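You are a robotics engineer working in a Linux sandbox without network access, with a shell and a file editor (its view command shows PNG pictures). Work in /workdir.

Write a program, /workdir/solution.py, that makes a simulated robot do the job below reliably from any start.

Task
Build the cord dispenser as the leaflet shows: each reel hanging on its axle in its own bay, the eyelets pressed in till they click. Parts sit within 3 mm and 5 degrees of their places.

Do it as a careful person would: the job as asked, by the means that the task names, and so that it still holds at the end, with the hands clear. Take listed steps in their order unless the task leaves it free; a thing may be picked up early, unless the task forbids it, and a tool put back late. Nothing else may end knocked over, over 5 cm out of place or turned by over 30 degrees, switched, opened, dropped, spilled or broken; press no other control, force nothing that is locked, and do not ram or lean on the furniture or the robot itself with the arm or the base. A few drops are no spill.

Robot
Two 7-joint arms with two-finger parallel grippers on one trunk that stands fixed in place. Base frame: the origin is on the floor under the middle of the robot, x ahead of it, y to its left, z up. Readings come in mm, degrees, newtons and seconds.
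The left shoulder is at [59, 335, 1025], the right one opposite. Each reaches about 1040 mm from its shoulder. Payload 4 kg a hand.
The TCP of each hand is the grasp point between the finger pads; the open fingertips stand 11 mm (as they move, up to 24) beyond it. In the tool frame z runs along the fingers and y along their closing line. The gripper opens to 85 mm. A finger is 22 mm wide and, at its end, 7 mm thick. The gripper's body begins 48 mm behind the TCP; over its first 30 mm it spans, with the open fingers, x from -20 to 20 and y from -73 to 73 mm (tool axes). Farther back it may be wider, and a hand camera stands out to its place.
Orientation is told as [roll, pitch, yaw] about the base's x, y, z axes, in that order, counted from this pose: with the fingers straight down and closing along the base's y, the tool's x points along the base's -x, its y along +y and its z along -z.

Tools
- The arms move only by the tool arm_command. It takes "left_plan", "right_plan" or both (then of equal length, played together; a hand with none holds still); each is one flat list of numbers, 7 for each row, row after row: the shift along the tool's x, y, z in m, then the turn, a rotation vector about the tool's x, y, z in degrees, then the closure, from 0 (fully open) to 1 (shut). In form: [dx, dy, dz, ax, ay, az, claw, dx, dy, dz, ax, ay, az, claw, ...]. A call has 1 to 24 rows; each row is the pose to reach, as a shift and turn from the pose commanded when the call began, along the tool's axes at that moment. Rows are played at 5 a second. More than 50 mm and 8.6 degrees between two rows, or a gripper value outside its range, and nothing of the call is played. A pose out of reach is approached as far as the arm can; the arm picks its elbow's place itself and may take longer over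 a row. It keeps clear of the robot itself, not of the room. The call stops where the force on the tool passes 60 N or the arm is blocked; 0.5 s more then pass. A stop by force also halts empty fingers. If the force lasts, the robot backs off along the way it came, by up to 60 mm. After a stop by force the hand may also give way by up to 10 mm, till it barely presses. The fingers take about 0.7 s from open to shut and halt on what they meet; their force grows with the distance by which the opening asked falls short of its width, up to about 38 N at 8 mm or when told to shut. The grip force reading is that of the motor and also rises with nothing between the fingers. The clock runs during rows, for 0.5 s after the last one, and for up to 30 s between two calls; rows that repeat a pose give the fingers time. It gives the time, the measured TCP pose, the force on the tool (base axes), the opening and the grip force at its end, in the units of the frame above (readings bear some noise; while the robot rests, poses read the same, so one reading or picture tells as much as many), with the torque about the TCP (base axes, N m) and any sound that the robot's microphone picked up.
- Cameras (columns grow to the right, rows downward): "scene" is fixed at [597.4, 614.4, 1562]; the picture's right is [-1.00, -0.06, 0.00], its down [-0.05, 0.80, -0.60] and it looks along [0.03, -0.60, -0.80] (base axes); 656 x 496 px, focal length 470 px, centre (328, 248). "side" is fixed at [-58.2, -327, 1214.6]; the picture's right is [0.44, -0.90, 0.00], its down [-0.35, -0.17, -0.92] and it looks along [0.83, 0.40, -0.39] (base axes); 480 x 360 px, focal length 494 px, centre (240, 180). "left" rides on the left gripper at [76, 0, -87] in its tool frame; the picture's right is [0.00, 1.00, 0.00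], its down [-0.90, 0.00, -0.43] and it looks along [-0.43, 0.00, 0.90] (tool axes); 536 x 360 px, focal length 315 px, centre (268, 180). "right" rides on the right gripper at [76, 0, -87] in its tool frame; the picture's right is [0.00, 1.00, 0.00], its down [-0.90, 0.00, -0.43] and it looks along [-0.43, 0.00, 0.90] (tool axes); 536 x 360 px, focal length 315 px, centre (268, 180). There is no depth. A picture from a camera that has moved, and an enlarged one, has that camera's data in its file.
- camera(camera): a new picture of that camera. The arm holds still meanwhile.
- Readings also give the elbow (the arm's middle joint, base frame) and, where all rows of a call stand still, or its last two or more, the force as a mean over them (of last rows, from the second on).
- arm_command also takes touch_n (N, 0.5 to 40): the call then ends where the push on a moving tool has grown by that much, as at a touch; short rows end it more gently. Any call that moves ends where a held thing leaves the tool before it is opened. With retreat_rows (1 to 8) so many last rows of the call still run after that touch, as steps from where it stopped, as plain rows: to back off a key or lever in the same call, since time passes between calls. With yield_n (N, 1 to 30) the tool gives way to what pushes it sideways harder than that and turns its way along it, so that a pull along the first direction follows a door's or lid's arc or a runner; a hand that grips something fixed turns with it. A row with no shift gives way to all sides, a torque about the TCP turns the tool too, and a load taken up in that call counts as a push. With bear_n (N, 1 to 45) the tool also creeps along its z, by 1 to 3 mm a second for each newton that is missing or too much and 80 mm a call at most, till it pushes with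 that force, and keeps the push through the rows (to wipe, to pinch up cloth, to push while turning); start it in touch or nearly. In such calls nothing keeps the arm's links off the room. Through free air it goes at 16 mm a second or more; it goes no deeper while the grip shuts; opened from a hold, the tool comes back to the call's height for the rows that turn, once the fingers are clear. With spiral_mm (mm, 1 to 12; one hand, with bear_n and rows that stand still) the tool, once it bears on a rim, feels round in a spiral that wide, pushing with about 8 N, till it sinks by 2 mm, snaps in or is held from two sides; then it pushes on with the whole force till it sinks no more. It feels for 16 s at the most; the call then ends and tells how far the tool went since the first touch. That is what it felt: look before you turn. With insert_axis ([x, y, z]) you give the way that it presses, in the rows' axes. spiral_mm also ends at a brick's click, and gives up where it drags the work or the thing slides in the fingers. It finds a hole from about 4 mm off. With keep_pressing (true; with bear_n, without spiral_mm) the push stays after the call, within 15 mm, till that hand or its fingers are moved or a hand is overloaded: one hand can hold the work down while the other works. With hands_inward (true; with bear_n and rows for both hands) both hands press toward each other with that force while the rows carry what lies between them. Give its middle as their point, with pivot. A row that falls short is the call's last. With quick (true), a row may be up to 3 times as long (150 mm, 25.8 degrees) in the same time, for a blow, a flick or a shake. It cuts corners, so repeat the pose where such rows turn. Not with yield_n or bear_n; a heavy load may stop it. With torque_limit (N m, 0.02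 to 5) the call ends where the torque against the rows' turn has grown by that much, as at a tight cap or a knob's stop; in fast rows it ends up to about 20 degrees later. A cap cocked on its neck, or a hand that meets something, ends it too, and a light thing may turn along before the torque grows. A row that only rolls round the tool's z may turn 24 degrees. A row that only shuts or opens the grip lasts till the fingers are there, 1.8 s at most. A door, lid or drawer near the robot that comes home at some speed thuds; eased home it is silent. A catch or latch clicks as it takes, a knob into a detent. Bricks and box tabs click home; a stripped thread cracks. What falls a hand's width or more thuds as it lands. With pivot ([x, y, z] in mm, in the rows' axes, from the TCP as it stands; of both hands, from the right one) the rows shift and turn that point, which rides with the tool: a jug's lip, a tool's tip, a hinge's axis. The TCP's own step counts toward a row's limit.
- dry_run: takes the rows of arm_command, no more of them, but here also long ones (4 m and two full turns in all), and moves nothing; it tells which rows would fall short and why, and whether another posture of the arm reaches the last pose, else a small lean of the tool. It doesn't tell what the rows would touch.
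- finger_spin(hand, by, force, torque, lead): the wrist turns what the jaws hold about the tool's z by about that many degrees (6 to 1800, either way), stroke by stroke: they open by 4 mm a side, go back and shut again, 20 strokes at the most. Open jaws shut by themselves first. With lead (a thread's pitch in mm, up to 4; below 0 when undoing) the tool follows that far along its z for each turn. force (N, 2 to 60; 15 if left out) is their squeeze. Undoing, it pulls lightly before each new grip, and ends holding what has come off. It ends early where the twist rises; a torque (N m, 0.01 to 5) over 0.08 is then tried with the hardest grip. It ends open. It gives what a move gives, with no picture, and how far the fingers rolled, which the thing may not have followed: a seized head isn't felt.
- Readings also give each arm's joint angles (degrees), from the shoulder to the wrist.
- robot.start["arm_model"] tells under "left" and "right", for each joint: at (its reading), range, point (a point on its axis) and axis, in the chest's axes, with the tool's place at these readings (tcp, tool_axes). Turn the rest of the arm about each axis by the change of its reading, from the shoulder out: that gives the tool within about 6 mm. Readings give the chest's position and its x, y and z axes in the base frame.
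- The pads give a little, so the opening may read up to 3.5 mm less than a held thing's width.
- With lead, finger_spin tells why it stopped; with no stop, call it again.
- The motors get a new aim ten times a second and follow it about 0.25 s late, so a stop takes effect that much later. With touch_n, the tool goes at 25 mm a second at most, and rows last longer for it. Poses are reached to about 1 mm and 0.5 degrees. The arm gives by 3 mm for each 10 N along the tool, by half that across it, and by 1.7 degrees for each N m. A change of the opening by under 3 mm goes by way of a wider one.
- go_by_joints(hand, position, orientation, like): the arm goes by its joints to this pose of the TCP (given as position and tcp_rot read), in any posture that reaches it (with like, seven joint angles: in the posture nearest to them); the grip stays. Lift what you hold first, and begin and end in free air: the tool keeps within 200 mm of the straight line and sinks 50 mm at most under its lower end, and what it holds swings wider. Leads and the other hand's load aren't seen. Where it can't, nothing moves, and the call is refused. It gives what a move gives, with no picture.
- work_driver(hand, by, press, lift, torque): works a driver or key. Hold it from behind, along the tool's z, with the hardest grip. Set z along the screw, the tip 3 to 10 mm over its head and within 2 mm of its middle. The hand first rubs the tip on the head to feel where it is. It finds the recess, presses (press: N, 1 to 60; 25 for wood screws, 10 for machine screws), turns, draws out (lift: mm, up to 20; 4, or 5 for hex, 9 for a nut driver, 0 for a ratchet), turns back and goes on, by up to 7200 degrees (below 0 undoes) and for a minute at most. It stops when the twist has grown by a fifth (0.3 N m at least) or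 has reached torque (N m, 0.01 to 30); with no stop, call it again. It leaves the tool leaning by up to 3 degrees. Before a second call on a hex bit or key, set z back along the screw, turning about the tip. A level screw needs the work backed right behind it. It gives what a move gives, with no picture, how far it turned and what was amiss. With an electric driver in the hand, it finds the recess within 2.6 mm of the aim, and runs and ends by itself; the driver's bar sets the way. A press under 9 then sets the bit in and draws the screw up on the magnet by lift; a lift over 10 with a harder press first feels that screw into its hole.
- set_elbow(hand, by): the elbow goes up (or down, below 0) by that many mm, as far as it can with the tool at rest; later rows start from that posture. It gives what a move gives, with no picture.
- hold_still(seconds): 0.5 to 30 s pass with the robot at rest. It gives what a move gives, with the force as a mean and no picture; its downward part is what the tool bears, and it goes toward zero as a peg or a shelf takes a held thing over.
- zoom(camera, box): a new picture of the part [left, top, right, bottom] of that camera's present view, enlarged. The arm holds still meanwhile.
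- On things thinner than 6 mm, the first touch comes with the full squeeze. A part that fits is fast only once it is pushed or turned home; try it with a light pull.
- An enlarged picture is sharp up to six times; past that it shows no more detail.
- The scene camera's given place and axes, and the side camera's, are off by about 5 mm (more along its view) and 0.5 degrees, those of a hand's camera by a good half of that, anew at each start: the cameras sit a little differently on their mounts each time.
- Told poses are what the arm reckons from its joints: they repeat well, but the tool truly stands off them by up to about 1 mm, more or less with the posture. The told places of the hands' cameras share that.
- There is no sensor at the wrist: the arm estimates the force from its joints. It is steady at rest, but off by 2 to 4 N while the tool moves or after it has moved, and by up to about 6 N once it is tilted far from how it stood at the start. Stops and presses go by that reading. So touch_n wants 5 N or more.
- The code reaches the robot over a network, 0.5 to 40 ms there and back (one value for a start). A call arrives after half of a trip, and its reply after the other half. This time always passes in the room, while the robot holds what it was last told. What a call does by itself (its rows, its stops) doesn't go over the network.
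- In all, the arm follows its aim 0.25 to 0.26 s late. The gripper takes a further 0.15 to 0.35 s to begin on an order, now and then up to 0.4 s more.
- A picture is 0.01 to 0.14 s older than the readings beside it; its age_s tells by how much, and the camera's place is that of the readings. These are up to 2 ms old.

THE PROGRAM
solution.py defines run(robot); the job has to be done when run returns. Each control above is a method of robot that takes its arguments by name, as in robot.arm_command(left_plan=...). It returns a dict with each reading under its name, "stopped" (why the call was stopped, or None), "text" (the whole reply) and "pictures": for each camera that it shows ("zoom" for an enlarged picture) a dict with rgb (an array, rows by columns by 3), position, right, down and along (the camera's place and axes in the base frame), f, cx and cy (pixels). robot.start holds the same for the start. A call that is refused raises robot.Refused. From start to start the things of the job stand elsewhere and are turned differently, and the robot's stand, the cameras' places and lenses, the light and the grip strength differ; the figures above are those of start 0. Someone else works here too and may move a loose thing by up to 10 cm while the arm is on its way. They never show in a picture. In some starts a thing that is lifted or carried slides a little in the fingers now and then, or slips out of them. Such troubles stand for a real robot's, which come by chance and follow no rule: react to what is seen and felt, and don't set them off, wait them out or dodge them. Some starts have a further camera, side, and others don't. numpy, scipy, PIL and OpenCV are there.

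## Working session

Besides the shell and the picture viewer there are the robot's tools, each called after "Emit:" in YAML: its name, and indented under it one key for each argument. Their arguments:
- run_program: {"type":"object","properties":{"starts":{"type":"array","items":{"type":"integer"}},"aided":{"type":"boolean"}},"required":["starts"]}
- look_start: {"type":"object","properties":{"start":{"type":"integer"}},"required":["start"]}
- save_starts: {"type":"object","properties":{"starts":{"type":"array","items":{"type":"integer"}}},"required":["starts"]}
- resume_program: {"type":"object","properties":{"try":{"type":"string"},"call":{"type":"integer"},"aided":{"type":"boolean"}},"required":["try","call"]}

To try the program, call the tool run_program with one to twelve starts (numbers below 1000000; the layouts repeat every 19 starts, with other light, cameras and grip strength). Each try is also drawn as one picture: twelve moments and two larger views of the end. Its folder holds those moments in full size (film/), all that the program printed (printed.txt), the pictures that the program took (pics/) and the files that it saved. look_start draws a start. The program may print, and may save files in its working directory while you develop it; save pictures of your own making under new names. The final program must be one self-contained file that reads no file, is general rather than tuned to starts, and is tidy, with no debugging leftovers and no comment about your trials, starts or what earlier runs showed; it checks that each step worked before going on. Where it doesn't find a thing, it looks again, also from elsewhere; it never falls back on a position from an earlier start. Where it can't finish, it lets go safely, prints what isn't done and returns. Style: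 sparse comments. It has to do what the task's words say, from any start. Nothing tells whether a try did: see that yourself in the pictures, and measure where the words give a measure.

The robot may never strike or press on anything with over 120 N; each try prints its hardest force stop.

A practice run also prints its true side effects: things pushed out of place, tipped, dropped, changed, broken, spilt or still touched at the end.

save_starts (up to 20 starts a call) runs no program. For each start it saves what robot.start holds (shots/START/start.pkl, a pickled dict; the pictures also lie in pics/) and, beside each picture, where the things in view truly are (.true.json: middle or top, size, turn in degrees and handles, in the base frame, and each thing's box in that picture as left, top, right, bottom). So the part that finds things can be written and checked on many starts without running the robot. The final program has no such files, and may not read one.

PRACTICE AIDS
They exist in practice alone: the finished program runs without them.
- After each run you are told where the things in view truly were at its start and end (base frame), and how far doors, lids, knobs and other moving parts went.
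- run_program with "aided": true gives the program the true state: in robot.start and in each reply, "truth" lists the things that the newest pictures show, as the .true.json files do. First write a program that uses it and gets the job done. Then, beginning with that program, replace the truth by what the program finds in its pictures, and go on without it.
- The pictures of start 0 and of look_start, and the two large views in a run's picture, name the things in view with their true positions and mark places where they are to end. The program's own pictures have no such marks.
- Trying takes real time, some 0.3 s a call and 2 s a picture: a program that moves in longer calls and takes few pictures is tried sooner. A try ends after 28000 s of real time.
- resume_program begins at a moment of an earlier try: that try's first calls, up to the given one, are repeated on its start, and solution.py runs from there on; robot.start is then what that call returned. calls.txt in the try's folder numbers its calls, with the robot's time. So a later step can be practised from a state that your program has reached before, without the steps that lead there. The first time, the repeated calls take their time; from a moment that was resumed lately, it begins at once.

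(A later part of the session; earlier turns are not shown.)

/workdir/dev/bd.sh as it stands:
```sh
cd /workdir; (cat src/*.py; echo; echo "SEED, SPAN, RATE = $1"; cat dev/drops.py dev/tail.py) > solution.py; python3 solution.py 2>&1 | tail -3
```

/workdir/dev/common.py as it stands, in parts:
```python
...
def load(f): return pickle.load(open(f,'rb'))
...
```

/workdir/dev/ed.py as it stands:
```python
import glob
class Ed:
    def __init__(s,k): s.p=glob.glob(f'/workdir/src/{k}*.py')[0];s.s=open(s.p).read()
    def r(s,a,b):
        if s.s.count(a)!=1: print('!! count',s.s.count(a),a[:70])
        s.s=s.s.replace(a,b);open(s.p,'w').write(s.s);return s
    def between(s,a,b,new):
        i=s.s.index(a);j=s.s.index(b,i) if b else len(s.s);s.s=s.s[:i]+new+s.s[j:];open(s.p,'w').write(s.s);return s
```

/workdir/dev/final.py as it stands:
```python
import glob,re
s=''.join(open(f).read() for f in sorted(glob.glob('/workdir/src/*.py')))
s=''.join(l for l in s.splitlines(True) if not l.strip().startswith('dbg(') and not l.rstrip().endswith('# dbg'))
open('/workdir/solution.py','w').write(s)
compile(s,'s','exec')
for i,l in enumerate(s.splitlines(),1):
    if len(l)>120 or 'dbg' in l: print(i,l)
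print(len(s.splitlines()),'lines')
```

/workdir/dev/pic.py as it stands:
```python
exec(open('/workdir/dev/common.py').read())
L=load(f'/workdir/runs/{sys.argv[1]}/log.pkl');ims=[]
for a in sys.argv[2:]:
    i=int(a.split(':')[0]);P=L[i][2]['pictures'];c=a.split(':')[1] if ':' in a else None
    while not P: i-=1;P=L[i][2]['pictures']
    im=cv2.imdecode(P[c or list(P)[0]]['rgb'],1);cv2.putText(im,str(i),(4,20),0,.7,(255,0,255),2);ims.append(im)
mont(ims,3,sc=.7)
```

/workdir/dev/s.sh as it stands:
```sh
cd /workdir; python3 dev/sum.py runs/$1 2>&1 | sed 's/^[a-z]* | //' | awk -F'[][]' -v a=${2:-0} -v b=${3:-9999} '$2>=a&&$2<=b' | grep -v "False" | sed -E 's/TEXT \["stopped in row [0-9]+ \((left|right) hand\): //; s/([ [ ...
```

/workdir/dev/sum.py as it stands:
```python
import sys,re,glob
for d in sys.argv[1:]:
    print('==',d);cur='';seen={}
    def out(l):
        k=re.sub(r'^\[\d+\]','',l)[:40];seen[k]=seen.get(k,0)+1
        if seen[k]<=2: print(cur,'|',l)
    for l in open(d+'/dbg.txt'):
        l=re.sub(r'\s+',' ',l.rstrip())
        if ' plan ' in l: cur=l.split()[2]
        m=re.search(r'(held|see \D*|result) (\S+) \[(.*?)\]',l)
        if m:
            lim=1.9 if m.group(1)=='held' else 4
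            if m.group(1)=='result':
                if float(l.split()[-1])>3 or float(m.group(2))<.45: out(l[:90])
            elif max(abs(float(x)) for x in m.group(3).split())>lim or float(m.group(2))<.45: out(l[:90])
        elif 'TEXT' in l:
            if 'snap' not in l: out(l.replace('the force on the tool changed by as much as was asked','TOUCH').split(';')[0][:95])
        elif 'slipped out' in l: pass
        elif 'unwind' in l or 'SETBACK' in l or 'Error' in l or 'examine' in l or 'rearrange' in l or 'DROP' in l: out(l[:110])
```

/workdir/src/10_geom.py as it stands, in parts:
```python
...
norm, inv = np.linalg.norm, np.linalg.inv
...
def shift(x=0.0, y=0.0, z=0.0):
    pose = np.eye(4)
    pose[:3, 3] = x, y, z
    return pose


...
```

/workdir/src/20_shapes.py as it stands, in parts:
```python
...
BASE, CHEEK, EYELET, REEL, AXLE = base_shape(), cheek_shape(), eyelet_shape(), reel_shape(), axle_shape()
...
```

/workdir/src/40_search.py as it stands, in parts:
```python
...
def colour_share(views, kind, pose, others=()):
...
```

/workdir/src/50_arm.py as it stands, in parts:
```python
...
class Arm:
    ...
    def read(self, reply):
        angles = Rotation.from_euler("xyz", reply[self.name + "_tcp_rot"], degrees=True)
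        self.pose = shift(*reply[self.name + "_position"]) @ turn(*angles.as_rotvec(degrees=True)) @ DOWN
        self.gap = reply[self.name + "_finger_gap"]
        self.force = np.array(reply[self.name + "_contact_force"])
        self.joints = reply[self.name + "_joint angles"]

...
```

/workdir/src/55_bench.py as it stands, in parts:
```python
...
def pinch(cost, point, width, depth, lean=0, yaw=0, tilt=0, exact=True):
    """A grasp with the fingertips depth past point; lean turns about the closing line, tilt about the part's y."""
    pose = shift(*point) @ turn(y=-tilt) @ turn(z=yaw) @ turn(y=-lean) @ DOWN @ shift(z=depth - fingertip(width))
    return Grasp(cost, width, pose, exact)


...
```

```bash
cd /workdir; for s in 100 101 102 103 104 105 106 107 108 109 111; do echo "== $s"; sh dev/s.sh 016_start$s | head -14; done; echo == 110; sh dev/s.sh 016_start110 | head -24
```

```text
== 100
[30] examine yellow reel 0.74 [ 753 -188 776 -0. -0. 172] True
[144] result 0.68 [-0.39 -0.69 2.54 -1.02 -4.73 -0.11] 5.73
== 101
[30] examine yellow reel 0.82 [ 805 -185 776 -0. -0. 176 ] True
[41] examine axle 0.68 [ 641 -289 761 0. -0. -26] True
[64] examine axle 0.76 [ 591 -264 761 0. -0. -26] True
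[116] TOUCH
[122] result 0.56 [-2.96 -0.22 1.02 -0.09 2.08 -0.19] 4.19
[147] result 0.6 [-4.53 0.44 2.61 0.05 2.38 0.04] 6.61
[174] result 0.47 [-2.06 -0.23 2.6 0.18 0.54 0.15] 3.78
[203] result 0.65 [ 0.36 -2.24 3.7 -0.82 -2.97 -0.24] 6.38
[320] examine axle 0.63 [ 690 -314 761 0. -0. -26] True
== 102
[30] examine axle 0.68 [ 642 -283 761 0. 0. 167] True
== 103
[30] examine yellow reel 0.78 [ 802 -182 776 0. -0. -1.02] True
[99] result 0.57 [-2.2 0.23 0.61 0.14 1.58 0.44] 3.09
[126] result 0.53 [-0.43 0.19 3.67 -0.01 -0.63 0.05] 4.35
[155] result 0.69 [-0.37 -0.69 3.85 -1.54 -4.3 -0.06] 7.95
== 104
[39] result 0.6 [-2.37 0.25 0.37 -0.15 2.05 -0.07] 3.3
[105] TOUCH
[106] TOUCH
[139] result 0.65 [ 0.13 -1.78 3.04 -0.52 -3.56 -0.22] 5.14
== 105
[27] examine cheek 0.64 [568 164 740 0. 0. 4.78] True
[115] TOUCH
[147] result 0.7 [-0.81 0.11 1.38 -0.76 -1.64 -0.01] 3.46
[313] see axle 0.53 [-4.03 0.99 -0.01 0.01 0. -1.11] [ 767 -289 760] 0.93
== 106
[29] examine yellow reel 0.75 [ 808 -143 776 0. 0. 1.07] True
[45] examine axle 0.65 [ 735 -237 761 0. -0. -153] True
[62] TOUCH
[85] TOUCH
[109] TOUCH
[110] TOUCH
[112] held 0.71 [ 1.33 0.01 0.78 -0.03 -2.34 -0.07] gap 18
[112] ! the cheek does not go in
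[131] see cheek 0.44 [-1.89 -0.11 -0.12 0.02 0.02 -0.09] [816 271 739] 0.8
[164] held 0.78 [ 0.01 0.11 0.27 -0.71 -1.92 -0.34] gap 23
[175] result 0.7 [ 0.2 -0.3 2.77 -1.11 -3.62 -0.16] 5.79
[242] held 0.8 [ 1.38 0.01 -2.03 0.03 0.04 -0. ] gap 18
[282] see axle 0.41 [-0.86 0.94 -0. 0.01 -0. -0.63] [ 685 -261 761 ] 0.91
[289] held 0.43 [ 0.09 -0.94 -1.21 0.06 0. 0.02] gap 9.5
== 107
[30] examine yellow reel 0.71 [ 765 -177 776 0. -0. -8.38] True
[64] held 0.57 [ -0.64 -0.16 -30 -0.12 1.65 0.06] gap 18
[70] TOUCH
[94] TOUCH
[95] TOUCH
[106] result 0.64 [-2.16 -0.58 0.8 0.06 1.35 0.14] 3.08
[158] result 0.68 [ 0.41 -1.75 3.06 -0.6 -3.88 -0.25] 5.33
[265] see axle 0.39 [-0.73 1.67 -0.06 0.04 0. 0.05] [ 723 -301 760] 0.94
[322] see axle 0.4 [ 0.23 0.03 -0.06 0.05 0. 1.04] [ 670 -316 760] 0.84
[384] see axle 0.38 [-1.67 -0.02 -0.05 0.05 0. 0.42] [ 775 -285 760] 0.85
== 108
[30] examine axle 0.62 [ 707 -307 761 -0. -0. 175] True
[41] held 0.22 [ 0.53 -0.8 -2.72 0.84 2.94 0.65] gap 17
[41] held 0.36 [ 10 2.02 -22 2.2 -4.48 1.81] gap 17
[41] ! the cheek has shifted in the fingers
[42] TEXT ['stopped in row 2 (left hand): the held thing left the tool
[51] examine cheek 0.78 [765 50 754 0.12 -6.52 2.18] True
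[68] TOUCH
[92] TOUCH
[117] TOUCH
[141] held 0.73 [ 0.89 -0.11 -4.8 -0.05 -0.28 0.18] gap 18
[177] result 0.72 [ 0.34 0. 1.7 -1.21 -1.64 -0.2 ] 4.54
[382] held 0.69 [-0.2 -0.02 -3.58 0.23 0. -0.05] gap 45
== 109
[30] examine yellow reel 0.78 [ 715 -158 776 0. -0. -2.01] True
[43] held 0.61 [-0.21 0.01 -6.68 0.02 -0.21 -0.03] gap 18
== 111
[56] TOUCH
[57] TOUCH
[68] result 0.62 [-2.33 0.67 -0.16 0.11 1.91 0.1 ] 3.14
[92] TOUCH
[119] TOUCH
[149] result 0.62 [-0.37 -1.3 5.12 -1.64 -5.15 -0.63] 9.84
== 110
[34] TOUCH
[56] TOUCH
[57] TOUCH
[81] held 0.64 [ -2.8 0.2 -14 0.22 3.48 -0.2 ] gap 18
[85] held 0.65 [ 2.3 0.01 -4.79 0.07 -3.46 -0.03] gap 18
[89] TOUCH
[94] result 0.63 [-0.73 0.14 8.88 -0.05 -2.84 -0.19] 11
[97] result 0.65 [ 6.1 0.03 6.09 -0.2 -6.91 0.01] 13
[99] result 0.6 [ 5.85 0.2 5.84 -0.16 -6.71 0.08] 13
[99] ! the cheek has not gone home
[107] examine cheek 0.63 [738 77 753 -0.04 -6.94 1.52] True
[112] see cheek 0.43 [-0.84 0.14 0.07 0.01 0.07 -0.05] [737 77 753] 0.9
[124] TOUCH
[179] result 0.66 [-0.22 -0.97 4.24 -1.57 -5.08 -0.2 ] 8.58
[286] see axle 0.31 [ 0.03 0.65 -0.02 0.01 -0. 2.19] [ 641 -254 760] 0.88
[286] ! the axle is not where it was
[301] examine axle 0.61 [ 690 -229 761 0. 0. 26] True
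[305] see axle 0.4 [-0.33 0.17 -0.03 0.03 0. 0.13] [ 689 -229 760] 0.93
[366] see axle 0.41 [ 0.6 0.66 -0.02 0.03 0. 2.31] [ 592 -279 760] 0.82
[415] ! the axle cannot be grasped where it lies
[436] examine axle 0.13 [ 960 -132 758 -6.02 0.3 -5.65] True
[447] examine axle 0.15 [ 965 -123 768 48 35 66] True
[456] examine axle 0.22 [ 875 -166 744 0. 0. 179] True
[465] examine axle 0.43 [965 -95 765 35 38 88] True
```

```bash
cd /workdir && grep "axle" runs/016_start110/dbg.txt | grep -v plan | cut -c1-110 | head -16; awk -F'[][]' '$2>=286 && $2<=301 || $2>=415 && $2<=500' runs/016_start110/dbg.txt | grep "candidate" | cut -c1-90; timeout 100 python3 dev/pic.py 016_start110 286 290 292 305 419 421 2>&1 | tail -3
```

```text
[18] found axle 0.63 [ 641.38 -254.79  760.82   -0.02   -0.     24.79]
[18] found axle 0.63 [ 592.23 -280.22  760.98   -0.03   -0.01   24.73]
[18] found axle 0.57 [ 975.12 -101.19  761.33   -0.01   -0.06  169.25]
[286]   see axle 0.31 [ 0.03  0.65 -0.02  0.01 -0.    2.19] [ 641.14 -254.19  760.98] 0.88
[286] SETBACK the axle is not where it was
[301]  examine axle 0.61 [ 690.33 -229.7   761.      0.      0.     26.91] True
[305]   see axle 0.4 [-0.33  0.17 -0.03  0.03  0.    0.13] [ 689.96 -229.69  760.97] 0.93
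[366]   see axle 0.41 [ 0.6   0.66 -0.02  0.03  0.    2.31] [ 592.5  -279.37  760.98] 0.82
[415] SETBACK the axle cannot be grasped where it lies
[427]  examine axle 0.18 [ 958.37 -221.24  764.73   37.09    5.53   16.37] False
[436]  examine axle 0.13 [ 960.43 -132.29  758.85   -6.02    0.3    -5.65] True
[447]  examine axle 0.15 [ 965.98 -123.45  768.25   48.45   35.68   66.44] True
[456]  examine axle 0.22 [ 875.86 -166.31  744.92    0.      0.    179.21] True
[465]  examine axle 0.43 [965.14 -95.17 765.4   35.64  38.28  88.28] True
[465] SETBACK the axle cannot be grasped where it lies
[476]  examine axle 0.12 [ 926.55 -152.84  767.92   31.28    5.68   20.07] False
[292]  candidate 0.53 [ 704.49 -224.14  745.13    0.01    0.     24.96]
[418]  candidate 0.65 [ 974.19 -166.43  744.64   -0.     -0.11  179.83]
[427]  candidate 0.32 [ 962.12 -128.45  760.77   -0.01   -0.     -0.6 ]
[438]  candidate 0.45 [ 918.25 -107.65  745.05    0.     -0.     -4.86]
[447]  candidate 0.25 [ 916.   -194.73  744.97    0.      0.03  179.09]
[456]  candidate 0.25 [ 916.72 -142.9   761.22   -0.     -0.    179.69]
[467]  candidate 0.62 [ 945.28 -145.42  745.52   -0.09    0.      0.77]
[476]  candidate 0.42 [ 939.64 -109.93  760.94   -0.     -0.02  179.31]
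[487]  candidate 0.6 [ 986.71 -159.23  760.68   -0.     -0.15  179.87]
[496]  candidate 0.5 [ 986.76 -118.71  760.63   -0.01   -0.      1.46]
```

View /workdir/pics/a.png

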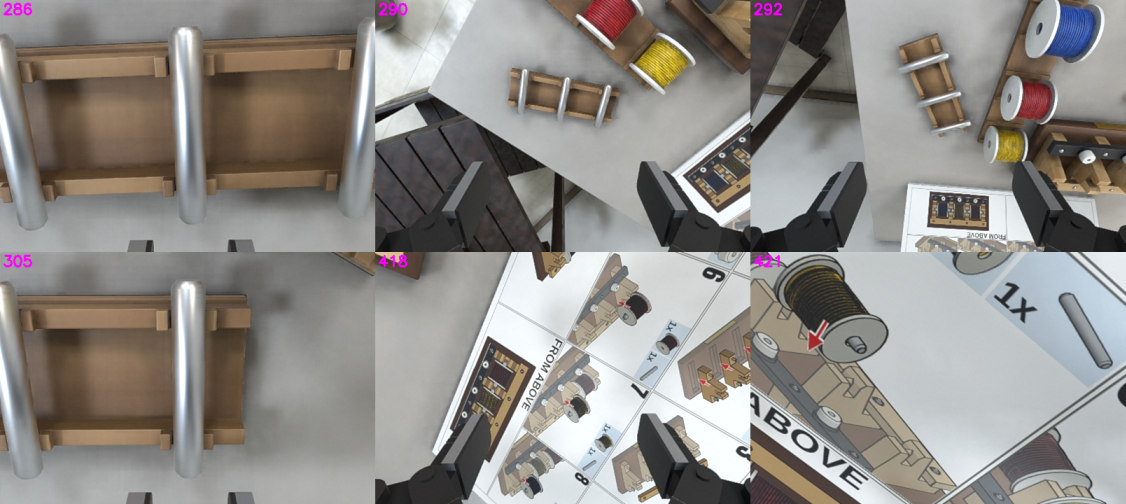

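```bash
cd /workdir && python3 - <<'E' 2>&1 | tail -20
import json,glob,numpy as np,collections
D=collections.defaultdict(list)
for f in glob.glob('shots/*/pics/*scene*.true.json')+glob.glob('shots/*/*scene*.true.json'):
    T=json.load(open(f)); T=T if isinstance(T,list) else T.get('things',T)
    for t in T:
        c=np.array(t['centre']); D[t['name']].append((min(np.hypot(c[0]-59,c[1]-s) for s in(335,-335)),c[0],c[1]))
for k,v in D.items(): v=np.array(v);print(k,len(v),v.min(0).round(),v.max(0).round())
E
cat src/30_fit.py | sed -n 1,60p
```

```text
dispenser base 19 [709. 708.  15.] [773. 767.  50.]
side cheek 76 [509. 561. 164.] [833. 888. 294.]
steel axle 57 [ 489.  544. -317.] [ 727.  785. -230.]
red reel 19 [ 588.  618. -182.] [ 693.  725. -144.]
yellow reel 19 [ 670.  703. -189.] [ 775.  810. -143.]
blue reel 19 [ 505.  533. -186.] [ 611.  640. -144.]
guide rail 19 [540. 522.  -6.] [594. 568.  58.]
tie rail 19 [586. 576.  -7.] [640. 622.  60.]
cord eyelet 57 [519. 578. 326.] [758. 817. 411.]

# ---------------------------------------------------------------- matching shapes to pictures

def camera_pose(picture):
    pose = shift(*picture["position"])
    u, _, vt = np.linalg.svd(np.column_stack([picture[k] for k in ("right", "down", "along")]))
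    pose[:3, :3] = u @ vt
    return pose


class View:
    """A picture, its camera's pose, and the (shape, pose) pairs that stand before the lens."""

    def __init__(self, picture, pose, screens=(), cast=(0, 0)):
        self.rgb = np.asarray(picture["rgb"])
        self.image = cv2.GaussianBlur(np.log(self.rgb.astype(np.float32) + 40) * 130, (0, 0), 0.8)
        self.pose, self.screens, self.cast, self.maps = pose, list(screens), cast, {}
        self.f, self.centre = picture["f"], np.array([picture["cx"], picture["cy"]]) - 0.5
        self.size = np.array(self.rgb.shape[1::-1])

    def project(self, points):
        local = (points - self.pose[:3, 3]) @ self.pose[:3, :3]
        return self.centre + self.f * local[..., :2] / np.maximum(local[..., 2:], 1.0)

    def shows(self, pixels, border=3):
        return ((pixels > border) & (pixels < self.size - 1 - border)).all(-1)

    def hidden(self, points, others=()):
        hidden = np.zeros(len(points), bool)
        for shape, pose in [*self.screens, *others]:
            back = inv(pose)
            hidden |= shape.hides(apply(back, points), apply(back, place(self.pose)), 0.3)
        return hidden

    def steps(self, pixels, along, reach):
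        """Offsets and strengths of the six strongest colour steps across each edge point."""
        across = np.column_stack([-along[:, 1], along[:, 0]])
        offsets = np.arange(-reach - 2, reach + 3)
        profile = 0
        for slide in (-2, -1, 0, 1, 2):
            at = ((pixels + slide * along)[:, None] + offsets[:, None] * across[:, None]).astype(np.float32)
            profile = profile + cv2.remap(self.image, at, None, cv2.INTER_LINEAR,
                                          borderMode=cv2.BORDER_REPLICATE) / 5
        change = (profile[:, 2:] - profile[:, :-2]) / 2
        grey = change.mean(2)
        slope = np.sqrt(grey ** 2 + 3 * ((change - grey[..., None]) ** 2).sum(2))
        before, here, after = slope[:, :-2], slope[:, 1:-1], slope[:, 2:]
        strength = np.where((here >= before) & (here > after) & (here > 1.2), here, 0)
        exact = offsets[2:-2] + 0.5 * (after - before) / np.maximum(2 * here - before - after, 1e-3)
        best = np.argsort(-strength, 1)[:, :6]
        strength = np.take_along_axis(strength, best, 1)
        return np.where(strength > 0, np.take_along_axis(exact, best, 1), 1e3), strength


class Match:
    """The edges of a shape at a pose, paired with the colour steps near them in one view."""

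    def __init__(self, view, shape, pose, reach, others):
        eye = place(view.pose)
        local, tangents, trust = shape.edges(apply(inv(pose), eye))
```

```bash
cd /workdir && python3 - <<'E' 2>&1 | tail
exec(open('dev/ed.py').read())
e=Ed(40)
e.r('''def guesses(view, kind''','''def handiness(pose):
    """1 within easy reach of a shoulder; less farther off, where the leaflet's drawings may pass for parts."""
    return np.interp(norm((pose[0, 3] - 59, abs(pose[1, 3]) - 335)), (820, 920), (1, 0.4))


def guesses(view, kind''')
e.r('''                found.append((score[best], shift(*spots[likely[best]]) @ pose))
''','''                guess = shift(*spots[likely[best]]) @ pose
                found.append((score[best] * handiness(guess), guess))
''')
e.r('''            found.append((score, pose))
    return sorted''','''            found.append((score * handiness(pose), pose))
    return sorted''')
e=Ed(60)
e.r('''        if score < 0.85 * part.kind.good or coloured and colour_share([view], part.kind, pose, others) < 0.25:
''','''        share = colour_share([view], part.kind, pose, others)
        if score < (0.65 if part.shape is AXLE and share > 0.7 else 0.85) * part.kind.good or coloured and share < 0.25:
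''')
e.r("trials[0][1]\n","trials[0][1] * handiness(guess)\n")
Ed(55).r('''            yield pinch(6 + abs(y) / 20 - depth / 2, (0, y, 5), 10 if abs(tilt) == 90 else 23, depth, 0, 90, tilt, False)
''','''            yield pinch(6 + abs(y) / 20 - depth / 2, (0, y, 5), 10 if abs(tilt) == 90 else 23, depth, 0, 90, tilt,
                        exact=False)
''')
E
python3 dev/final.py; sh dev/bd.sh "3, 30, dict(cheek=.08, rail=.2, eyelet=.25, axle=.25, reel=.25)"
```

```text
1697 lines
```

Emit:
run_program:
  starts: [112,113,114,115,116,117,118,129,120,121]
  aided: true

```text
start 112: the program ran to its end; ended at 5425 s after 1466 calls; force stops 0; side effects: none; picture: runs/017_start112/film.png
truly, at the start (base frame, mm): dispenser base middle [735.0, 35.0, 750.0], turned -81.0 degrees; side cheek middle [583.0, 229.0, 775.0], turned -86.0 degrees; side cheek middle [598.0, 272.0, 775.0], turned -90.0 degrees; side cheek middle [758.0, 218.0, 775.0], turned -96.0 degrees; side cheek middle [746.0, 269.0, 775.0], turned -84.0 degrees; steel axle middle [575.0, -313.0, 761.0], turned -154.0 degrees; red reel middle [642.0, -179.0, 776.0], turned 179.0 degrees; steel axle middle [624.0, -289.0, 761.0], turned -154.0 degrees; yellow reel middle [727.0, -181.0, 776.0], turned 179.0 degrees; steel axle middle [674.0, -265.0, 761.0], turned -154.0 degrees; blue reel middle [557.0, -177.0, 776.0], turned 179.0 degrees; guide rail middle [525.0, -1.0, 759.0], turned -90.0 degrees; tie rail middle [579.0, -1.0, 757.0], turned -90.0 degrees; cord eyelet middle [721.0, 331.0, 755.0], turned -76.0 degrees; cord eyelet middle [769.0, 343.0, 755.0], turned -76.0 degrees; cord eyelet middle [817.0, 355.0, 755.0], turned -76.0 degrees
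truly, at the end (base frame, mm): dispenser base middle [736.0, 35.0, 750.0], turned -81.0 degrees; side cheek middle [752.0, -68.0, 783.0], turned -81.0 degrees; side cheek middle [730.0, 70.0, 783.0], turned -81.0 degrees; side cheek middle [719.0, 139.0, 783.0], turned -81.0 degrees; side cheek middle [741.0, 1.0, 783.0], turned -81.0 degrees; steel axle middle [736.0, 36.0, 804.0], turned -171.0 degrees; red reel middle [724.0, 104.0, 803.0], turned -171.0 degrees; yellow reel middle [736.0, 36.0, 803.0], turned -170.0 degrees; steel axle middle [746.0, -33.0, 804.0], turned -171.0 degrees; blue reel middle [746.0, -33.0, 803.0], turned -171.0 degrees; guide rail middle [690.0, 28.0, 785.0], turned -81.0 degrees; tie rail middle [780.0, 43.0, 783.0], turned -81.0 degrees; cord eyelet middle [709.0, 270.0, 748.0], turned -70.0 degrees; cord eyelet middle [702.0, -41.0, 793.0], turned -124.0 degrees; cord eyelet middle [690.0, 28.0, 793.0], turned 99.0 degrees; axle rest middle [624.0, -290.0, 750.0], turned -64.0 degrees
FAILED eyelet no eyelet is to be found

start 113: the program ran to its end; ended at 4293 s after 1182 calls; force stops 0; side effects: none; picture: runs/017_start113/film.png
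truly, at the start (base frame, mm): dispenser base middle [750.0, 25.0, 750.0], turned -102.0 degrees; side cheek middle [618.0, 210.0, 775.0], turned -87.0 degrees; side cheek middle [625.0, 262.0, 775.0], turned -93.0 degrees; side cheek middle [778.0, 217.0, 775.0], turned -88.0 degrees; side cheek middle [767.0, 264.0, 775.0], turned -85.0 degrees; steel axle middle [578.0, -302.0, 761.0], turned -175.0 degrees; red reel middle [686.0, -177.0, 776.0], turned -174.0 degrees; steel axle middle [632.0, -297.0, 761.0], turned -175.0 degrees; yellow reel middle [771.0, -168.0, 776.0], turned -174.0 degrees; steel axle middle [687.0, -293.0, 761.0], turned -175.0 degrees; blue reel middle [602.0, -186.0, 776.0], turned -174.0 degrees; guide rail middle [558.0, 22.0, 759.0], turned -92.0 degrees; tie rail middle [612.0, 20.0, 757.0], turned -92.0 degrees; cord eyelet middle [578.0, 333.0, 755.0], turned -82.0 degrees; cord eyelet middle [628.0, 340.0, 755.0], turned -82.0 degrees; cord eyelet middle [677.0, 347.0, 755.0], turned -82.0 degrees
truly, at the end (base frame, mm): dispenser base middle [750.0, 25.0, 750.0], turned -102.0 degrees; side cheek middle [729.0, -78.0, 783.0], turned -102.0 degrees; side cheek middle [743.0, -9.0, 783.0], turned -102.0 degrees; side cheek middle [757.0, 59.0, 783.0], turned -102.0 degrees; side cheek middle [771.0, 128.0, 783.0], turned -102.0 degrees; steel axle middle [736.0, -43.0, 804.0], turned 168.0 degrees; red reel middle [765.0, 94.0, 803.0], turned 168.0 degrees; yellow reel middle [750.0, 25.0, 803.0], turned 169.0 degrees; steel axle middle [765.0, 94.0, 804.0], turned 168.0 degrees; blue reel middle [735.0, -43.0, 803.0], turned 168.0 degrees; guide rail middle [705.0, 34.0, 785.0], turned -102.0 degrees; tie rail middle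 [794.0, 16.0, 783.0], turned -102.0 degrees; cord eyelet middle [660.0, 66.0, 748.0], turned -82.0 degrees; cord eyelet middle [691.0, -34.0, 793.0], turned -85.0 degrees; cord eyelet middle [705.0, 34.0, 793.0], turned -74.0 degrees; eyelet block middle [628.0, 340.0, 747.0], turned -82.0 degrees
FAILED eyelet no eyelet is to be found

start 114: the program ran to its end; ended at 728 s after 487 calls; force stops 0; side effects: none; picture: runs/017_start114/film.png
truly, at the start (base frame, mm): dispenser base middle [717.0, 20.0, 750.0], turned -87.0 degrees; side cheek middle [617.0, 215.0, 775.0], turned -102.0 degrees; side cheek middle [611.0, 274.0, 775.0], turned -87.0 degrees; side cheek middle [861.0, 216.0, 775.0], turned -83.0 degrees; side cheek middle [864.0, 268.0, 775.0], turned -96.0 degrees; steel axle middle [623.0, -275.0, 761.0], turned -176.0 degrees; red reel middle [638.0, -178.0, 776.0], turned -177.0 degrees; steel axle middle [678.0, -271.0, 761.0], turned -176.0 degrees; yellow reel middle [722.0, -173.0, 776.0], turned -177.0 degrees; steel axle middle [733.0, -267.0, 761.0], turned -176.0 degrees; blue reel middle [553.0, -183.0, 776.0], turned -177.0 degrees; guide rail middle [528.0, 57.0, 759.0], turned -94.0 degrees; tie rail middle [582.0, 53.0, 757.0], turned -94.0 degrees; cord eyelet middle [649.0, 411.0, 755.0], turned -115.0 degrees; cord eyelet middle [695.0, 391.0, 755.0], turned -115.0 degrees; cord eyelet middle [740.0, 370.0, 755.0], turned -115.0 degrees
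truly, at the end (base frame, mm): dispenser base middle [717.0, 20.0, 750.0], turned -87.0 degrees; side cheek middle [718.0, -15.0, 783.0], turned -87.0 degrees; side cheek middle [722.0, -85.0, 783.0], turned -87.0 degrees; side cheek middle [711.0, 125.0, 783.0], turned -87.0 degrees; side cheek middle [714.0, 55.0, 783.0], turned -87.0 degrees; steel axle middle [720.0, -49.0, 804.0], turned -177.0 degrees; red reel middle [712.0, 90.0, 803.0], turned -177.0 degrees; steel axle middle [716.0, 21.0, 804.0], turned -177.0 degrees; yellow reel middle [717.0, 21.0, 803.0], turned 3.0 degrees; steel axle middle [712.0, 89.0, 804.0], turned -177.0 degrees; blue reel middle [720.0, -50.0, 803.0], turned 3.0 degrees; guide rail middle [671.0, 17.0, 785.0], turned -87.0 degrees; tie rail middle [761.0, 23.0, 783.0], turned -87.0 degrees; cord eyelet middle [671.0, 17.0, 793.0], turned -142.0 degrees; cord eyelet middle [667.0, 87.0, 793.0], turned -143.0 degrees; cord eyelet middle [674.0, -53.0, 793.0], turned -141.0 degrees

start 115: the program ran to its end; ended at 726 s after 504 calls; force stops 0; side effects: none; picture: runs/017_start115/film.png
truly, at the start (base frame, mm): dispenser base middle [757.0, 37.0, 750.0], turned -98.0 degrees; side cheek middle [598.0, 184.0, 775.0], turned -70.0 degrees; side cheek middle [578.0, 269.0, 775.0], turned -91.0 degrees; side cheek middle [737.0, 216.0, 775.0], turned -98.0 degrees; side cheek middle [770.0, 281.0, 775.0], turned -96.0 degrees; steel axle middle [677.0, -274.0, 761.0], turned 169.0 degrees; red reel middle [680.0, -179.0, 776.0], turned -177.0 degrees; steel axle middle [731.0, -285.0, 761.0], turned 169.0 degrees; yellow reel middle [765.0, -174.0, 776.0], turned -177.0 degrees; steel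 axle middle [785.0, -296.0, 761.0], turned 169.0 degrees; blue reel middle [595.0, -184.0, 776.0], turned -177.0 degrees; guide rail middle [545.0, 21.0, 759.0], turned -98.0 degrees; tie rail middle [599.0, 13.0, 757.0], turned -98.0 degrees; cord eyelet middle [665.0, 377.0, 755.0], turned -79.0 degrees; cord eyelet middle [714.0, 386.0, 755.0], turned -79.0 degrees; cord eyelet middle [764.0, 395.0, 755.0], turned -79.0 degrees
truly, at the end (base frame, mm): dispenser base middle [758.0, 36.0, 750.0], turned -98.0 degrees; side cheek middle [743.0, -68.0, 783.0], turned -98.0 degrees; side cheek middle [753.0, 2.0, 783.0], turned -98.0 degrees; side cheek middle [772.0, 140.0, 783.0], turned -98.0 degrees; side cheek middle [762.0, 71.0, 783.0], turned -98.0 degrees; red reel middle [766.0, 106.0, 803.0], turned 172.0 degrees; steel axle middle [766.0, 106.0, 804.0], turned 172.0 degrees; yellow reel middle [757.0, 36.0, 803.0], turned 172.0 degrees; steel axle middle [747.0, -33.0, 804.0], turned 172.0 degrees; blue reel middle [748.0, -33.0, 803.0], turned -8.0 degrees; guide rail middle [712.0, 43.0, 785.0], turned -98.0 degrees; tie rail middle [802.0, 29.0, 783.0], turned -98.0 degrees; cord eyelet middle [722.0, 112.0, 793.0], turned 9.0 degrees; cord eyelet middle [712.0, 43.0, 793.0], turned -106.0 degrees; cord eyelet middle [703.0, -27.0, 793.0], turned -126.0 degrees; eyelet block middle [718.0, 387.0, 747.0], turned -78.0 degrees

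start 116: the program ran to its end; ended at 2572 s after 1375 calls; force stops 0; side effects: none; picture: runs/017_start116/film.png
truly, at the start (base frame, mm): dispenser base middle [764.0, 43.0, 750.0], turned -94.0 degrees; side cheek middle [587.0, 190.0, 775.0], turned -89.0 degrees; side cheek middle [579.0, 257.0, 775.0], turned -88.0 degrees; side cheek middle [722.0, 218.0, 775.0], turned -83.0 degrees; side cheek middle [767.0, 276.0, 775.0], turned -95.0 degrees; steel axle middle [609.0, -301.0, 761.0], turned -166.0 degrees; red reel middle [721.0, -160.0, 776.0], turned -172.0 degrees; steel axle middle [663.0, -288.0, 761.0], turned -166.0 degrees; yellow reel middle [805.0, -148.0, 776.0], turned -172.0 degrees; steel axle middle [716.0, -275.0, 761.0], turned -166.0 degrees; blue reel middle [637.0, -172.0, 776.0], turned -172.0 degrees; guide rail middle [564.0, 38.0, 759.0], turned -99.0 degrees; tie rail middle [617.0, 29.0, 757.0], turned -99.0 degrees; cord eyelet middle [602.0, 377.0, 755.0], turned -111.0 degrees; cord eyelet middle [648.0, 359.0, 755.0], turned -111.0 degrees; cord eyelet middle [695.0, 341.0, 755.0], turned -111.0 degrees
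truly, at the end (base frame, mm): dispenser base middle [765.0, 42.0, 750.0], turned -94.0 degrees; side cheek middle [759.0, -62.0, 783.0], turned -94.0 degrees; side cheek middle [768.0, 77.0, 783.0], turned -93.0 degrees; side cheek middle [763.0, 8.0, 783.0], turned -94.0 degrees; side cheek middle [772.0, 148.0, 783.0], turned -94.0 degrees; steel axle middle [766.0, 43.0, 804.0], turned -4.0 degrees; red reel middle [770.0, 112.0, 803.0], turned 177.0 degrees; steel axle middle [761.0, -27.0, 804.0], turned 176.0 degrees; yellow reel middle [766.0, 43.0, 803.0], turned -4.0 degrees; steel axle middle [770.0, 112.0, 804.0], turned 176.0 degrees; blue reel middle [761.0, -28.0, 803.0], turned -4.0 degrees; guide rail middle [656.0, 43.0, 747.0], turned -97.0 degrees; tie rail middle [810.0, 40.0, 783.0], turned -94.0 degrees; cord eyelet middle [683.0, 34.0, 748.0], turned 114.0 degrees; cord eyelet middle [705.0, 107.0, 769.0], turned -69.0 degrees; cord eyelet middle [606.0, -84.0, 749.0], turned 115.0 degrees
FAILED guide rail the guide rail cannot be grasped where it lies
FAILED eyelet the eyelet has not gone home

start 117: the program ran to its end; ended at 1330 s after 737 calls; force stops 0; side effects: none; picture: runs/017_start117/film.png
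truly, at the start (base frame, mm): dispenser base middle [730.0, 45.0, 750.0], turned -94.0 degrees; side cheek middle [599.0, 229.0, 775.0], turned -92.0 degrees; side cheek middle [583.0, 288.0, 775.0], turned -94.0 degrees; side cheek middle [758.0, 216.0, 775.0], turned -79.0 degrees; side cheek middle [820.0, 288.0, 775.0], turned -84.0 degrees; steel axle middle [632.0, -304.0, 761.0], turned -169.0 degrees; red reel middle [625.0, -174.0, 776.0], turned -173.0 degrees; steel axle middle [686.0, -294.0, 761.0], turned -169.0 degrees; yellow reel middle [710.0, -163.0, 776.0], turned -173.0 degrees; steel axle middle [740.0, -283.0, 761.0], turned -169.0 degrees; blue reel middle [541.0, -184.0, 776.0], turned -173.0 degrees; guide rail middle [532.0, 53.0, 759.0], turned -83.0 degrees; tie rail middle [586.0, 60.0, 757.0], turned -83.0 degrees; cord eyelet middle [670.0, 399.0, 755.0], turned -124.0 degrees; cord eyelet middle [712.0, 371.0, 755.0], turned -124.0 degrees; cord eyelet middle [753.0, 343.0, 755.0], turned -124.0 degrees
truly, at the end (base frame, mm): dispenser base middle [730.0, 45.0, 750.0], turned -94.0 degrees; side cheek middle [739.0, 150.0, 783.0], turned -94.0 degrees; side cheek middle [728.0, 11.0, 783.0], turned -94.0 degrees; side cheek middle [722.0, -59.0, 783.0], turned -94.0 degrees; side cheek middle [733.0, 80.0, 783.0], turned -94.0 degrees; steel axle middle [725.0, -24.0, 804.0], turned 175.0 degrees; red reel middle [735.0, 115.0, 803.0], turned 176.0 degrees; steel axle middle [736.0, 115.0, 804.0], turned 176.0 degrees; yellow reel middle [731.0, 46.0, 803.0], turned 175.0 degrees; blue reel middle [724.0, -24.0, 803.0], turned 175.0 degrees; guide rail middle [685.0, 49.0, 785.0], turned -94.0 degrees; tie rail middle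 [775.0, 43.0, 783.0], turned -95.0 degrees; cord eyelet middle [691.0, 119.0, 793.0], turned 23.0 degrees; cord eyelet middle [680.0, -21.0, 793.0], turned -138.0 degrees; cord eyelet middle [685.0, 49.0, 793.0], turned -156.0 degrees; eyelet block middle [712.0, 371.0, 747.0], turned -124.0 degrees

start 118: the program ran to its end; ended at 5795 s after 2324 calls; force stops 0; side effects: none; picture: runs/017_start118/film.png
truly, at the start (base frame, mm): dispenser base middle [732.0, 47.0, 750.0], turned -89.0 degrees; side cheek middle [577.0, 190.0, 775.0], turned -103.0 degrees; side cheek middle [583.0, 270.0, 775.0], turned -82.0 degrees; side cheek middle [732.0, 229.0, 775.0], turned -96.0 degrees; side cheek middle [741.0, 278.0, 775.0], turned -94.0 degrees; steel axle middle [585.0, -255.0, 761.0], turned 178.0 degrees; red reel middle [701.0, -169.0, 776.0], turned 177.0 degrees; steel axle middle [640.0, -257.0, 761.0], turned 178.0 degrees; yellow reel middle [786.0, -173.0, 776.0], turned 177.0 degrees; steel axle middle [695.0, -259.0, 761.0], turned 178.0 degrees; blue reel middle [616.0, -165.0, 776.0], turned 177.0 degrees; guide rail middle [558.0, 24.0, 759.0], turned -100.0 degrees; tie rail middle [611.0, 15.0, 757.0], turned -100.0 degrees; cord eyelet middle [586.0, 358.0, 755.0], turned -73.0 degrees; cord eyelet middle [633.0, 372.0, 755.0], turned -73.0 degrees; cord eyelet middle [681.0, 387.0, 755.0], turned -73.0 degrees
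truly, at the end (base frame, mm): dispenser base middle [732.0, 48.0, 750.0], turned -89.0 degrees; side cheek middle [734.0, -56.0, 783.0], turned 91.0 degrees; side cheek middle [733.0, 13.0, 783.0], turned -89.0 degrees; side cheek middle [732.0, 85.0, 783.0], turned -89.0 degrees; side cheek middle [731.0, 153.0, 783.0], turned -89.0 degrees; steel axle middle [751.0, -12.0, 785.0], turned 96.0 degrees; red reel middle [717.0, 53.0, 813.0], turned -131.0 degrees; steel axle middle [623.0, -120.0, 745.0], turned -94.0 degrees; yellow reel middle [791.0, -173.0, 776.0], turned -4.0 degrees; steel axle middle [728.0, 60.0, 765.0], turned -104.0 degrees; blue reel middle [772.0, -28.0, 821.0], turned -26.0 degrees; guide rail middle [687.0, 49.0, 786.0], turned -89.0 degrees; tie rail middle [777.0, 50.0, 784.0], turned -89.0 degrees; cord eyelet middle [630.0, 115.0, 748.0], turned 47.0 degrees; cord eyelet middle [688.0, -21.0, 793.0], turned -91.0 degrees; cord eyelet middle [687.0, 49.0, 795.0], turned -162.0 degrees
FAILED eyelet no eyelet is to be found
FAILED red reel no red reel is to be found
FAILED yellow reel the axle is not where it was
FAILED blue reel no blue reel is to be found

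start 129: the program ran to its end; ended at 2365 s after 1347 calls; force stops 0; side effects: none; picture: runs/017_start129/film.png
truly, at the start (base frame, mm): dispenser base middle [733.0, 43.0, 750.0], turned -89.0 degrees; side cheek middle [612.0, 214.0, 775.0], turned -86.0 degrees; side cheek middle [569.0, 278.0, 775.0], turned -84.0 degrees; side cheek middle [798.0, 222.0, 775.0], turned -96.0 degrees; side cheek middle [769.0, 287.0, 775.0], turned -85.0 degrees; steel axle middle [593.0, -280.0, 761.0], turned -153.0 degrees; red reel middle [618.0, -144.0, 776.0], turned 180.0 degrees; steel axle middle [642.0, -255.0, 761.0], turned -153.0 degrees; yellow reel middle [703.0, -145.0, 776.0], turned 180.0 degrees; steel axle middle [691.0, -230.0, 761.0], turned -153.0 degrees; blue reel middle [533.0, -144.0, 776.0], turned 180.0 degrees; guide rail middle [551.0, 58.0, 759.0], turned -88.0 degrees; tie rail middle [605.0, 60.0, 757.0], turned -88.0 degrees; cord eyelet middle [654.0, 354.0, 755.0], turned -87.0 degrees; cord eyelet middle [704.0, 356.0, 755.0], turned -87.0 degrees; cord eyelet middle [754.0, 358.0, 755.0], turned -87.0 degrees
truly, at the end (base frame, mm): dispenser base middle [733.0, 43.0, 750.0], turned -88.0 degrees; side cheek middle [734.0, 9.0, 783.0], turned -88.0 degrees; side cheek middle [733.0, 78.0, 783.0], turned -89.0 degrees; side cheek middle [731.0, 148.0, 783.0], turned -89.0 degrees; side cheek middle [737.0, -63.0, 789.0], turned -89.0 degrees; steel axle middle [731.0, 113.0, 804.0], turned -178.0 degrees; red reel middle [732.0, 114.0, 803.0], turned 2.0 degrees; steel axle middle [710.0, -22.0, 778.0], turned 5.0 degrees; yellow reel middle [766.0, -26.0, 787.0], turned 92.0 degrees; steel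 axle middle [715.0, -20.0, 817.0], turned 9.0 degrees; blue reel middle [717.0, -29.0, 819.0], turned 2.0 degrees; guide rail middle [688.0, 42.0, 786.0], turned -88.0 degrees; tie rail middle [861.0, 44.0, 745.0], turned -90.0 degrees; cord eyelet middle [690.0, -28.0, 794.0], turned -102.0 degrees; cord eyelet middle [686.0, 112.0, 794.0], turned -107.0 degrees; cord eyelet middle [688.0, 42.0, 794.0], turned -106.0 degrees
FAILED tie rail the tie rail cannot be grasped where it lies
FAILED yellow reel the yellow reel cannot be grasped where it lies
FAILED blue reel the blue reel is not where it was

start 120: the program ran to its end; ended at 1161 s after 761 calls; force stops 0; side effects: none; picture: runs/017_start120/film.png
truly, at the start (base frame, mm): dispenser base middle [730.0, 27.0, 750.0], turned -92.0 degrees; side cheek middle [576.0, 170.0, 775.0], turned -102.0 degrees; side cheek middle [608.0, 268.0, 775.0], turned -100.0 degrees; side cheek middle [744.0, 202.0, 775.0], turned -81.0 degrees; side cheek middle [800.0, 264.0, 775.0], turned -71.0 degrees; steel axle middle [592.0, -265.0, 761.0], turned 153.0 degrees; red reel middle [721.0, -180.0, 776.0], turned 177.0 degrees; steel axle middle [641.0, -290.0, 761.0], turned 153.0 degrees; yellow reel middle [806.0, -185.0, 776.0], turned 177.0 degrees; steel axle middle [690.0, -315.0, 761.0], turned 153.0 degrees; blue reel middle [636.0, -175.0, 776.0], turned 177.0 degrees; guide rail middle [526.0, -6.0, 759.0], turned -91.0 degrees; tie rail middle [580.0, -7.0, 757.0], turned -91.0 degrees; cord eyelet middle [636.0, 354.0, 755.0], turned -60.0 degrees; cord eyelet middle [679.0, 379.0, 755.0], turned -60.0 degrees; cord eyelet middle [722.0, 404.0, 755.0], turned -60.0 degrees
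truly, at the end (base frame, mm): dispenser base middle [730.0, 27.0, 750.0], turned -92.0 degrees; side cheek middle [731.0, 62.0, 783.0], turned -92.0 degrees; side cheek middle [733.0, 132.0, 783.0], turned -92.0 degrees; side cheek middle [729.0, -8.0, 783.0], turned -92.0 degrees; side cheek middle [728.0, -78.0, 783.0], turned -91.0 degrees; steel axle middle [730.0, 26.0, 804.0], turned -1.0 degrees; red reel middle [733.0, 96.0, 803.0], turned 179.0 degrees; steel axle middle [732.0, 95.0, 804.0], turned 179.0 degrees; yellow reel middle [730.0, 27.0, 803.0], turned -1.0 degrees; steel axle middle [728.0, -43.0, 804.0], turned -2.0 degrees; blue reel middle [728.0, -44.0, 803.0], turned -2.0 degrees; guide rail middle [685.0, 28.0, 785.0], turned -91.0 degrees; tie rail middle [775.0, 26.0, 783.0], turned -92.0 degrees; cord eyelet middle [683.0, -42.0, 793.0], turned -77.0 degrees; cord eyelet middle [685.0, 28.0, 793.0], turned -82.0 degrees; cord eyelet middle [687.0, 98.0, 793.0], turned -8.0 degrees
b.complete(name)
    ~~~~~~~~~~~~^^^^^^
  File "solution.py", line 1767, in complete
    _complete(self, name)
    ~~~~~~~~~^^^^^^^^^^^^
  File "solution.py", line 1697, in complete
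    self.advance(name)
    ~~~~~~~~~~~~^^^^^^
  File "solution.py", line 1680, in advance
    elif KINDS[name].shape is REEL and not self.prepare_reel(name):
                                           ~~~~~~~~~~~~~~~~~^^^^^^
  File "solution.py", line 1660, in prepare_reel
    reel, threaded = bench.loose(name)[0], name in bench.threaded
                     ~~~~~~~~~~~~~~~~~^^^
IndexError: list index out of range

start 121: the program ran to its end; ended at 3850 s after 1278 calls; force stops 0; side effects: none; picture: runs/017_start121/film.png
truly, at the start (base frame, mm): dispenser base middle [723.0, 44.0, 750.0], turned -94.0 degrees; side cheek middle [564.0, 200.0, 775.0], turned -100.0 degrees; side cheek middle [623.0, 266.0, 775.0], turned -93.0 degrees; side cheek middle [838.0, 209.0, 775.0], turned -89.0 degrees; side cheek middle [793.0, 272.0, 775.0], turned -84.0 degrees; steel axle middle [642.0, -284.0, 761.0], turned 168.0 degrees; red reel middle [670.0, -171.0, 776.0], turned 179.0 degrees; steel axle middle [696.0, -295.0, 761.0], turned 168.0 degrees; yellow reel middle [755.0, -172.0, 776.0], turned 179.0 degrees; steel axle middle [749.0, -307.0, 761.0], turned 168.0 degrees; blue reel middle [585.0, -169.0, 776.0], turned 179.0 degrees; guide rail middle [556.0, 14.0, 759.0], turned -88.0 degrees; tie rail middle [610.0, 15.0, 757.0], turned -88.0 degrees; cord eyelet middle [618.0, 326.0, 755.0], turned -81.0 degrees; cord eyelet middle [667.0, 334.0, 755.0], turned -81.0 degrees; cord eyelet middle [717.0, 342.0, 755.0], turned -81.0 degrees
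truly, at the end (base frame, mm): dispenser base middle [723.0, 45.0, 750.0], turned -94.0 degrees; side cheek middle [721.0, 10.0, 783.0], turned -94.0 degrees; side cheek middle [716.0, -60.0, 783.0], turned -93.0 degrees; side cheek middle [726.0, 79.0, 783.0], turned -94.0 degrees; side cheek middle [731.0, 149.0, 783.0], turned -94.0 degrees; steel axle middle [723.0, 44.0, 804.0], turned 176.0 degrees; red reel middle [727.0, 115.0, 803.0], turned 176.0 degrees; steel axle middle [728.0, 116.0, 804.0], turned 176.0 degrees; yellow reel middle [724.0, 44.0, 803.0], turned -4.0 degrees; steel axle middle [719.0, -24.0, 804.0], turned -4.0 degrees; blue reel middle [719.0, -25.0, 803.0], turned 176.0 degrees; guide rail middle [678.0, 47.0, 785.0], turned -94.0 degrees; tie rail middle [769.0, 42.0, 783.0], turned -94.0 degrees; cord eyelet middle [673.0, -23.0, 793.0], turned -104.0 degrees; cord eyelet middle [683.0, 117.0, 794.0], turned -73.0 degrees; cord eyelet middle [678.0, 47.0, 793.0], turned -107.0 degrees
FAILED eyelet no eyelet is to be found
```

```bash
cd /workdir; for s in 112 113 114 115 116 117 118 129 120 121; do echo "== $s: $(grep DROP runs/017_start$s/dbg.txt | sed -E 's/DROP //; s/\. / /g; s/  +/ /g' | tr '\n' ' ' | cut -c1-420)"; done; for s in 112 113 121; do echo == $s;  sh dev/s.sh 017_start$s | grep -A16 -m1 "DROP eyelet" | grep -v TOUCH; done
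```

```text
== 112: [221] eyelet [711 231 786.] [283] eyelet [761 314 786.] [343] eyelet [741 228 780.] [1167] axle [ 641 -239 776.] [1337] axle [ 582 -244 795.] 
== 113: [190] eyelet [666 50 786.] [265] eyelet [682 228 785.] 
== 114: [31] cheek [730 4 778.] [414] axle [ 555 -247 790.] 
== 115: [238] eyelet [689 273 786.] 
== 116: [172] guide rail [658 42 808.] [301] eyelet [713 23 815.] [448] eyelet [715 18 819.] [519] eyelet [703 18 816.] [619] eyelet [714 17 819.] [1004] yellow reel [792 -86 862.] [1030] yellow reel [ 806 -149 792.] [1108] axle [ 609 -301 787.] 
== 117: [291] eyelet [683 94 821.] [378] eyelet [609 141 767.] 
== 118: [41] cheek [643 85 784.] [247] eyelet [641 329 786.] [297] eyelet [645 181 822.] [319] eyelet [682 343 785.] [401] eyelet [607 120 772.] [426] eyelet [633 141 791.] [976] red reel [726 69 868.] [2232] blue reel [732 -22 868.] 
== 129: [130] tie rail [778 44 844.] [360] axle [ 618 -204 776.] [421] red reel [654 -63 844.] [480] red reel [653 -64 844.] [590] red reel [ 617 -145 802.] [763] yellow reel [730 31 869.] [1096] axle [ 535 -212 787.] [1238] blue reel [735 -27 841.] 
== 120: [232] eyelet [714 317 786.] [389] red reel [ 722 -133 826.] [444] red reel [ 722 -143 826.] [747] blue reel [728 -43 825.] 
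== 121: [236] eyelet [683 117 806.] 
== 112
[221] DROP eyelet [711 231 786]
[244] examine eyelet 0.4 [816 353 761 0. -0. 109] True
[283] DROP eyelet [761 314 786]
[296] examine eyelet 0.68 [769 343 753 0. -0. 110] True
[343] DROP eyelet [741 228 780]
[386] examine eyelet 0.28 [904 141 749 -59 -74 -59] True
[392] ! no eyelet is to be found
[403] examine eyelet 0.79 [729 222 749 31 -85 31] True
[427] examine eyelet 0.24 [ 664 -241 773 30 -103 22] True
[449] rearrange eyelet left 25 [589 105 752 69 -69 69] [ 0. -0. 0.] [ 0. 0. -0.]
[482] examine eyelet 0.71 [589 104 749 69 -69 69] True
[508] examine eyelet 0.21 [ 666 -241 767 23 -102 18] True
[570] examine eyelet 0.27 [903 140 749 -59 -75 -59] True
[586] ! no eyelet is to be found
[631] examine eyelet 0.16 [ 563 -290 768 21 -88 21] True
[685] examine eyelet 0.33 [ 438 -276 749 -11 -89 -11] True
[717] examine eyelet 0.17 [ 665 -241 770 34 -85 34] True
== 113
[190] DROP eyelet [666 50 786]
[213] examine eyelet 0.05 [ 484 219 748 -115 -4.04 -133] True
[222] examine eyelet 0.37 [627 340 761 156 -69 24] True
[237] examine eyelet 0.32 [ 626 -309 772 -124 -5.57 -124] True
[253] examine eyelet 0.38 [674 345 761 -0. -0.01 -19 ] True
[265] DROP eyelet [682 228 785]
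[277] examine eyelet 0.75 [691 255 749 94 -48 94] True
[296] examine eyelet 0.36 [626 338 763 10 -6.9 114] True
[313] examine eyelet 0.13 [ 662 -370 751 66 -71 66] True
[322] examine eyelet 0.21 [ 689 -302 770 5.48 -115 3.45] True
[380] examine eyelet 0.29 [ 693 250 757 -13 -153 -3.11] True
[415] rearrange eyelet left 27 [601 -87 752 -0. -90 -0. ] [ 0. 0. -0.] [ 0. -0. 0.]
[445] examine eyelet 0.82 [600 -82 749 -0.13 -90 -0.13] True
[492] held 0.79 [-0.05 -0.05 -2.74 -0.29 -0. 0. ] gap 17
[516] examine eyelet 0.8 [659 66 748 54 -46 88] True
[516] rearrange eyelet right 29 [677 346 753 0. 0. 50] [ 8.46 1.47 -0. ] [ 42 -34 0. ]
[518] unwind [-38, 19, -27, 79, 8.7, 83, 146] [-0.07 -0.07 0.1 -0. 0.1 0.2 ]
== 121
[236] DROP eyelet [683 117 806]
[260] examine eyelet 0.03 [ 721 135 766 -34 -23 -106 ] True
[291] ! no eyelet is to be found
[302] examine eyelet 0.06 [484 155 749 126 -0.82 126] True
[328] examine eyelet 0.33 [ 649 -261 772 6.49 -103 5.08] True
[341] examine eyelet 0.02 [700 115 777 -2.39 -19 -13] True
[346] ! no eyelet is to be found
[406] examine eyelet 0.01 [715 120 762 65 -96 44] True
[461] examine eyelet 0.03 [695 116 782 1.25 -27 5.02] True
[524] examine eyelet 0.01 [705 111 766 -26 -47 -53] True
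[588] examine eyelet 0.05 [702 118 778 -3.12 -13 -25 ] True
[651] examine eyelet 0.0 [700 133 778 174 -31 13] True
[702] examine eyelet 0.35 [ 646 -305 766 0.56 -75 0.72] True
[711] examine eyelet 0.18 [ 750 -327 765 -3.48 -121 -1.94] True
[720] examine eyelet 0.25 [ 753 -317 767 -14 -103 -11] True
[742] examine eyelet 0.03 [703 116 774 -6.2 -14 -46] True
[760] examine eyelet 0.06 [653 122 748 83 -7.18 149] True
```

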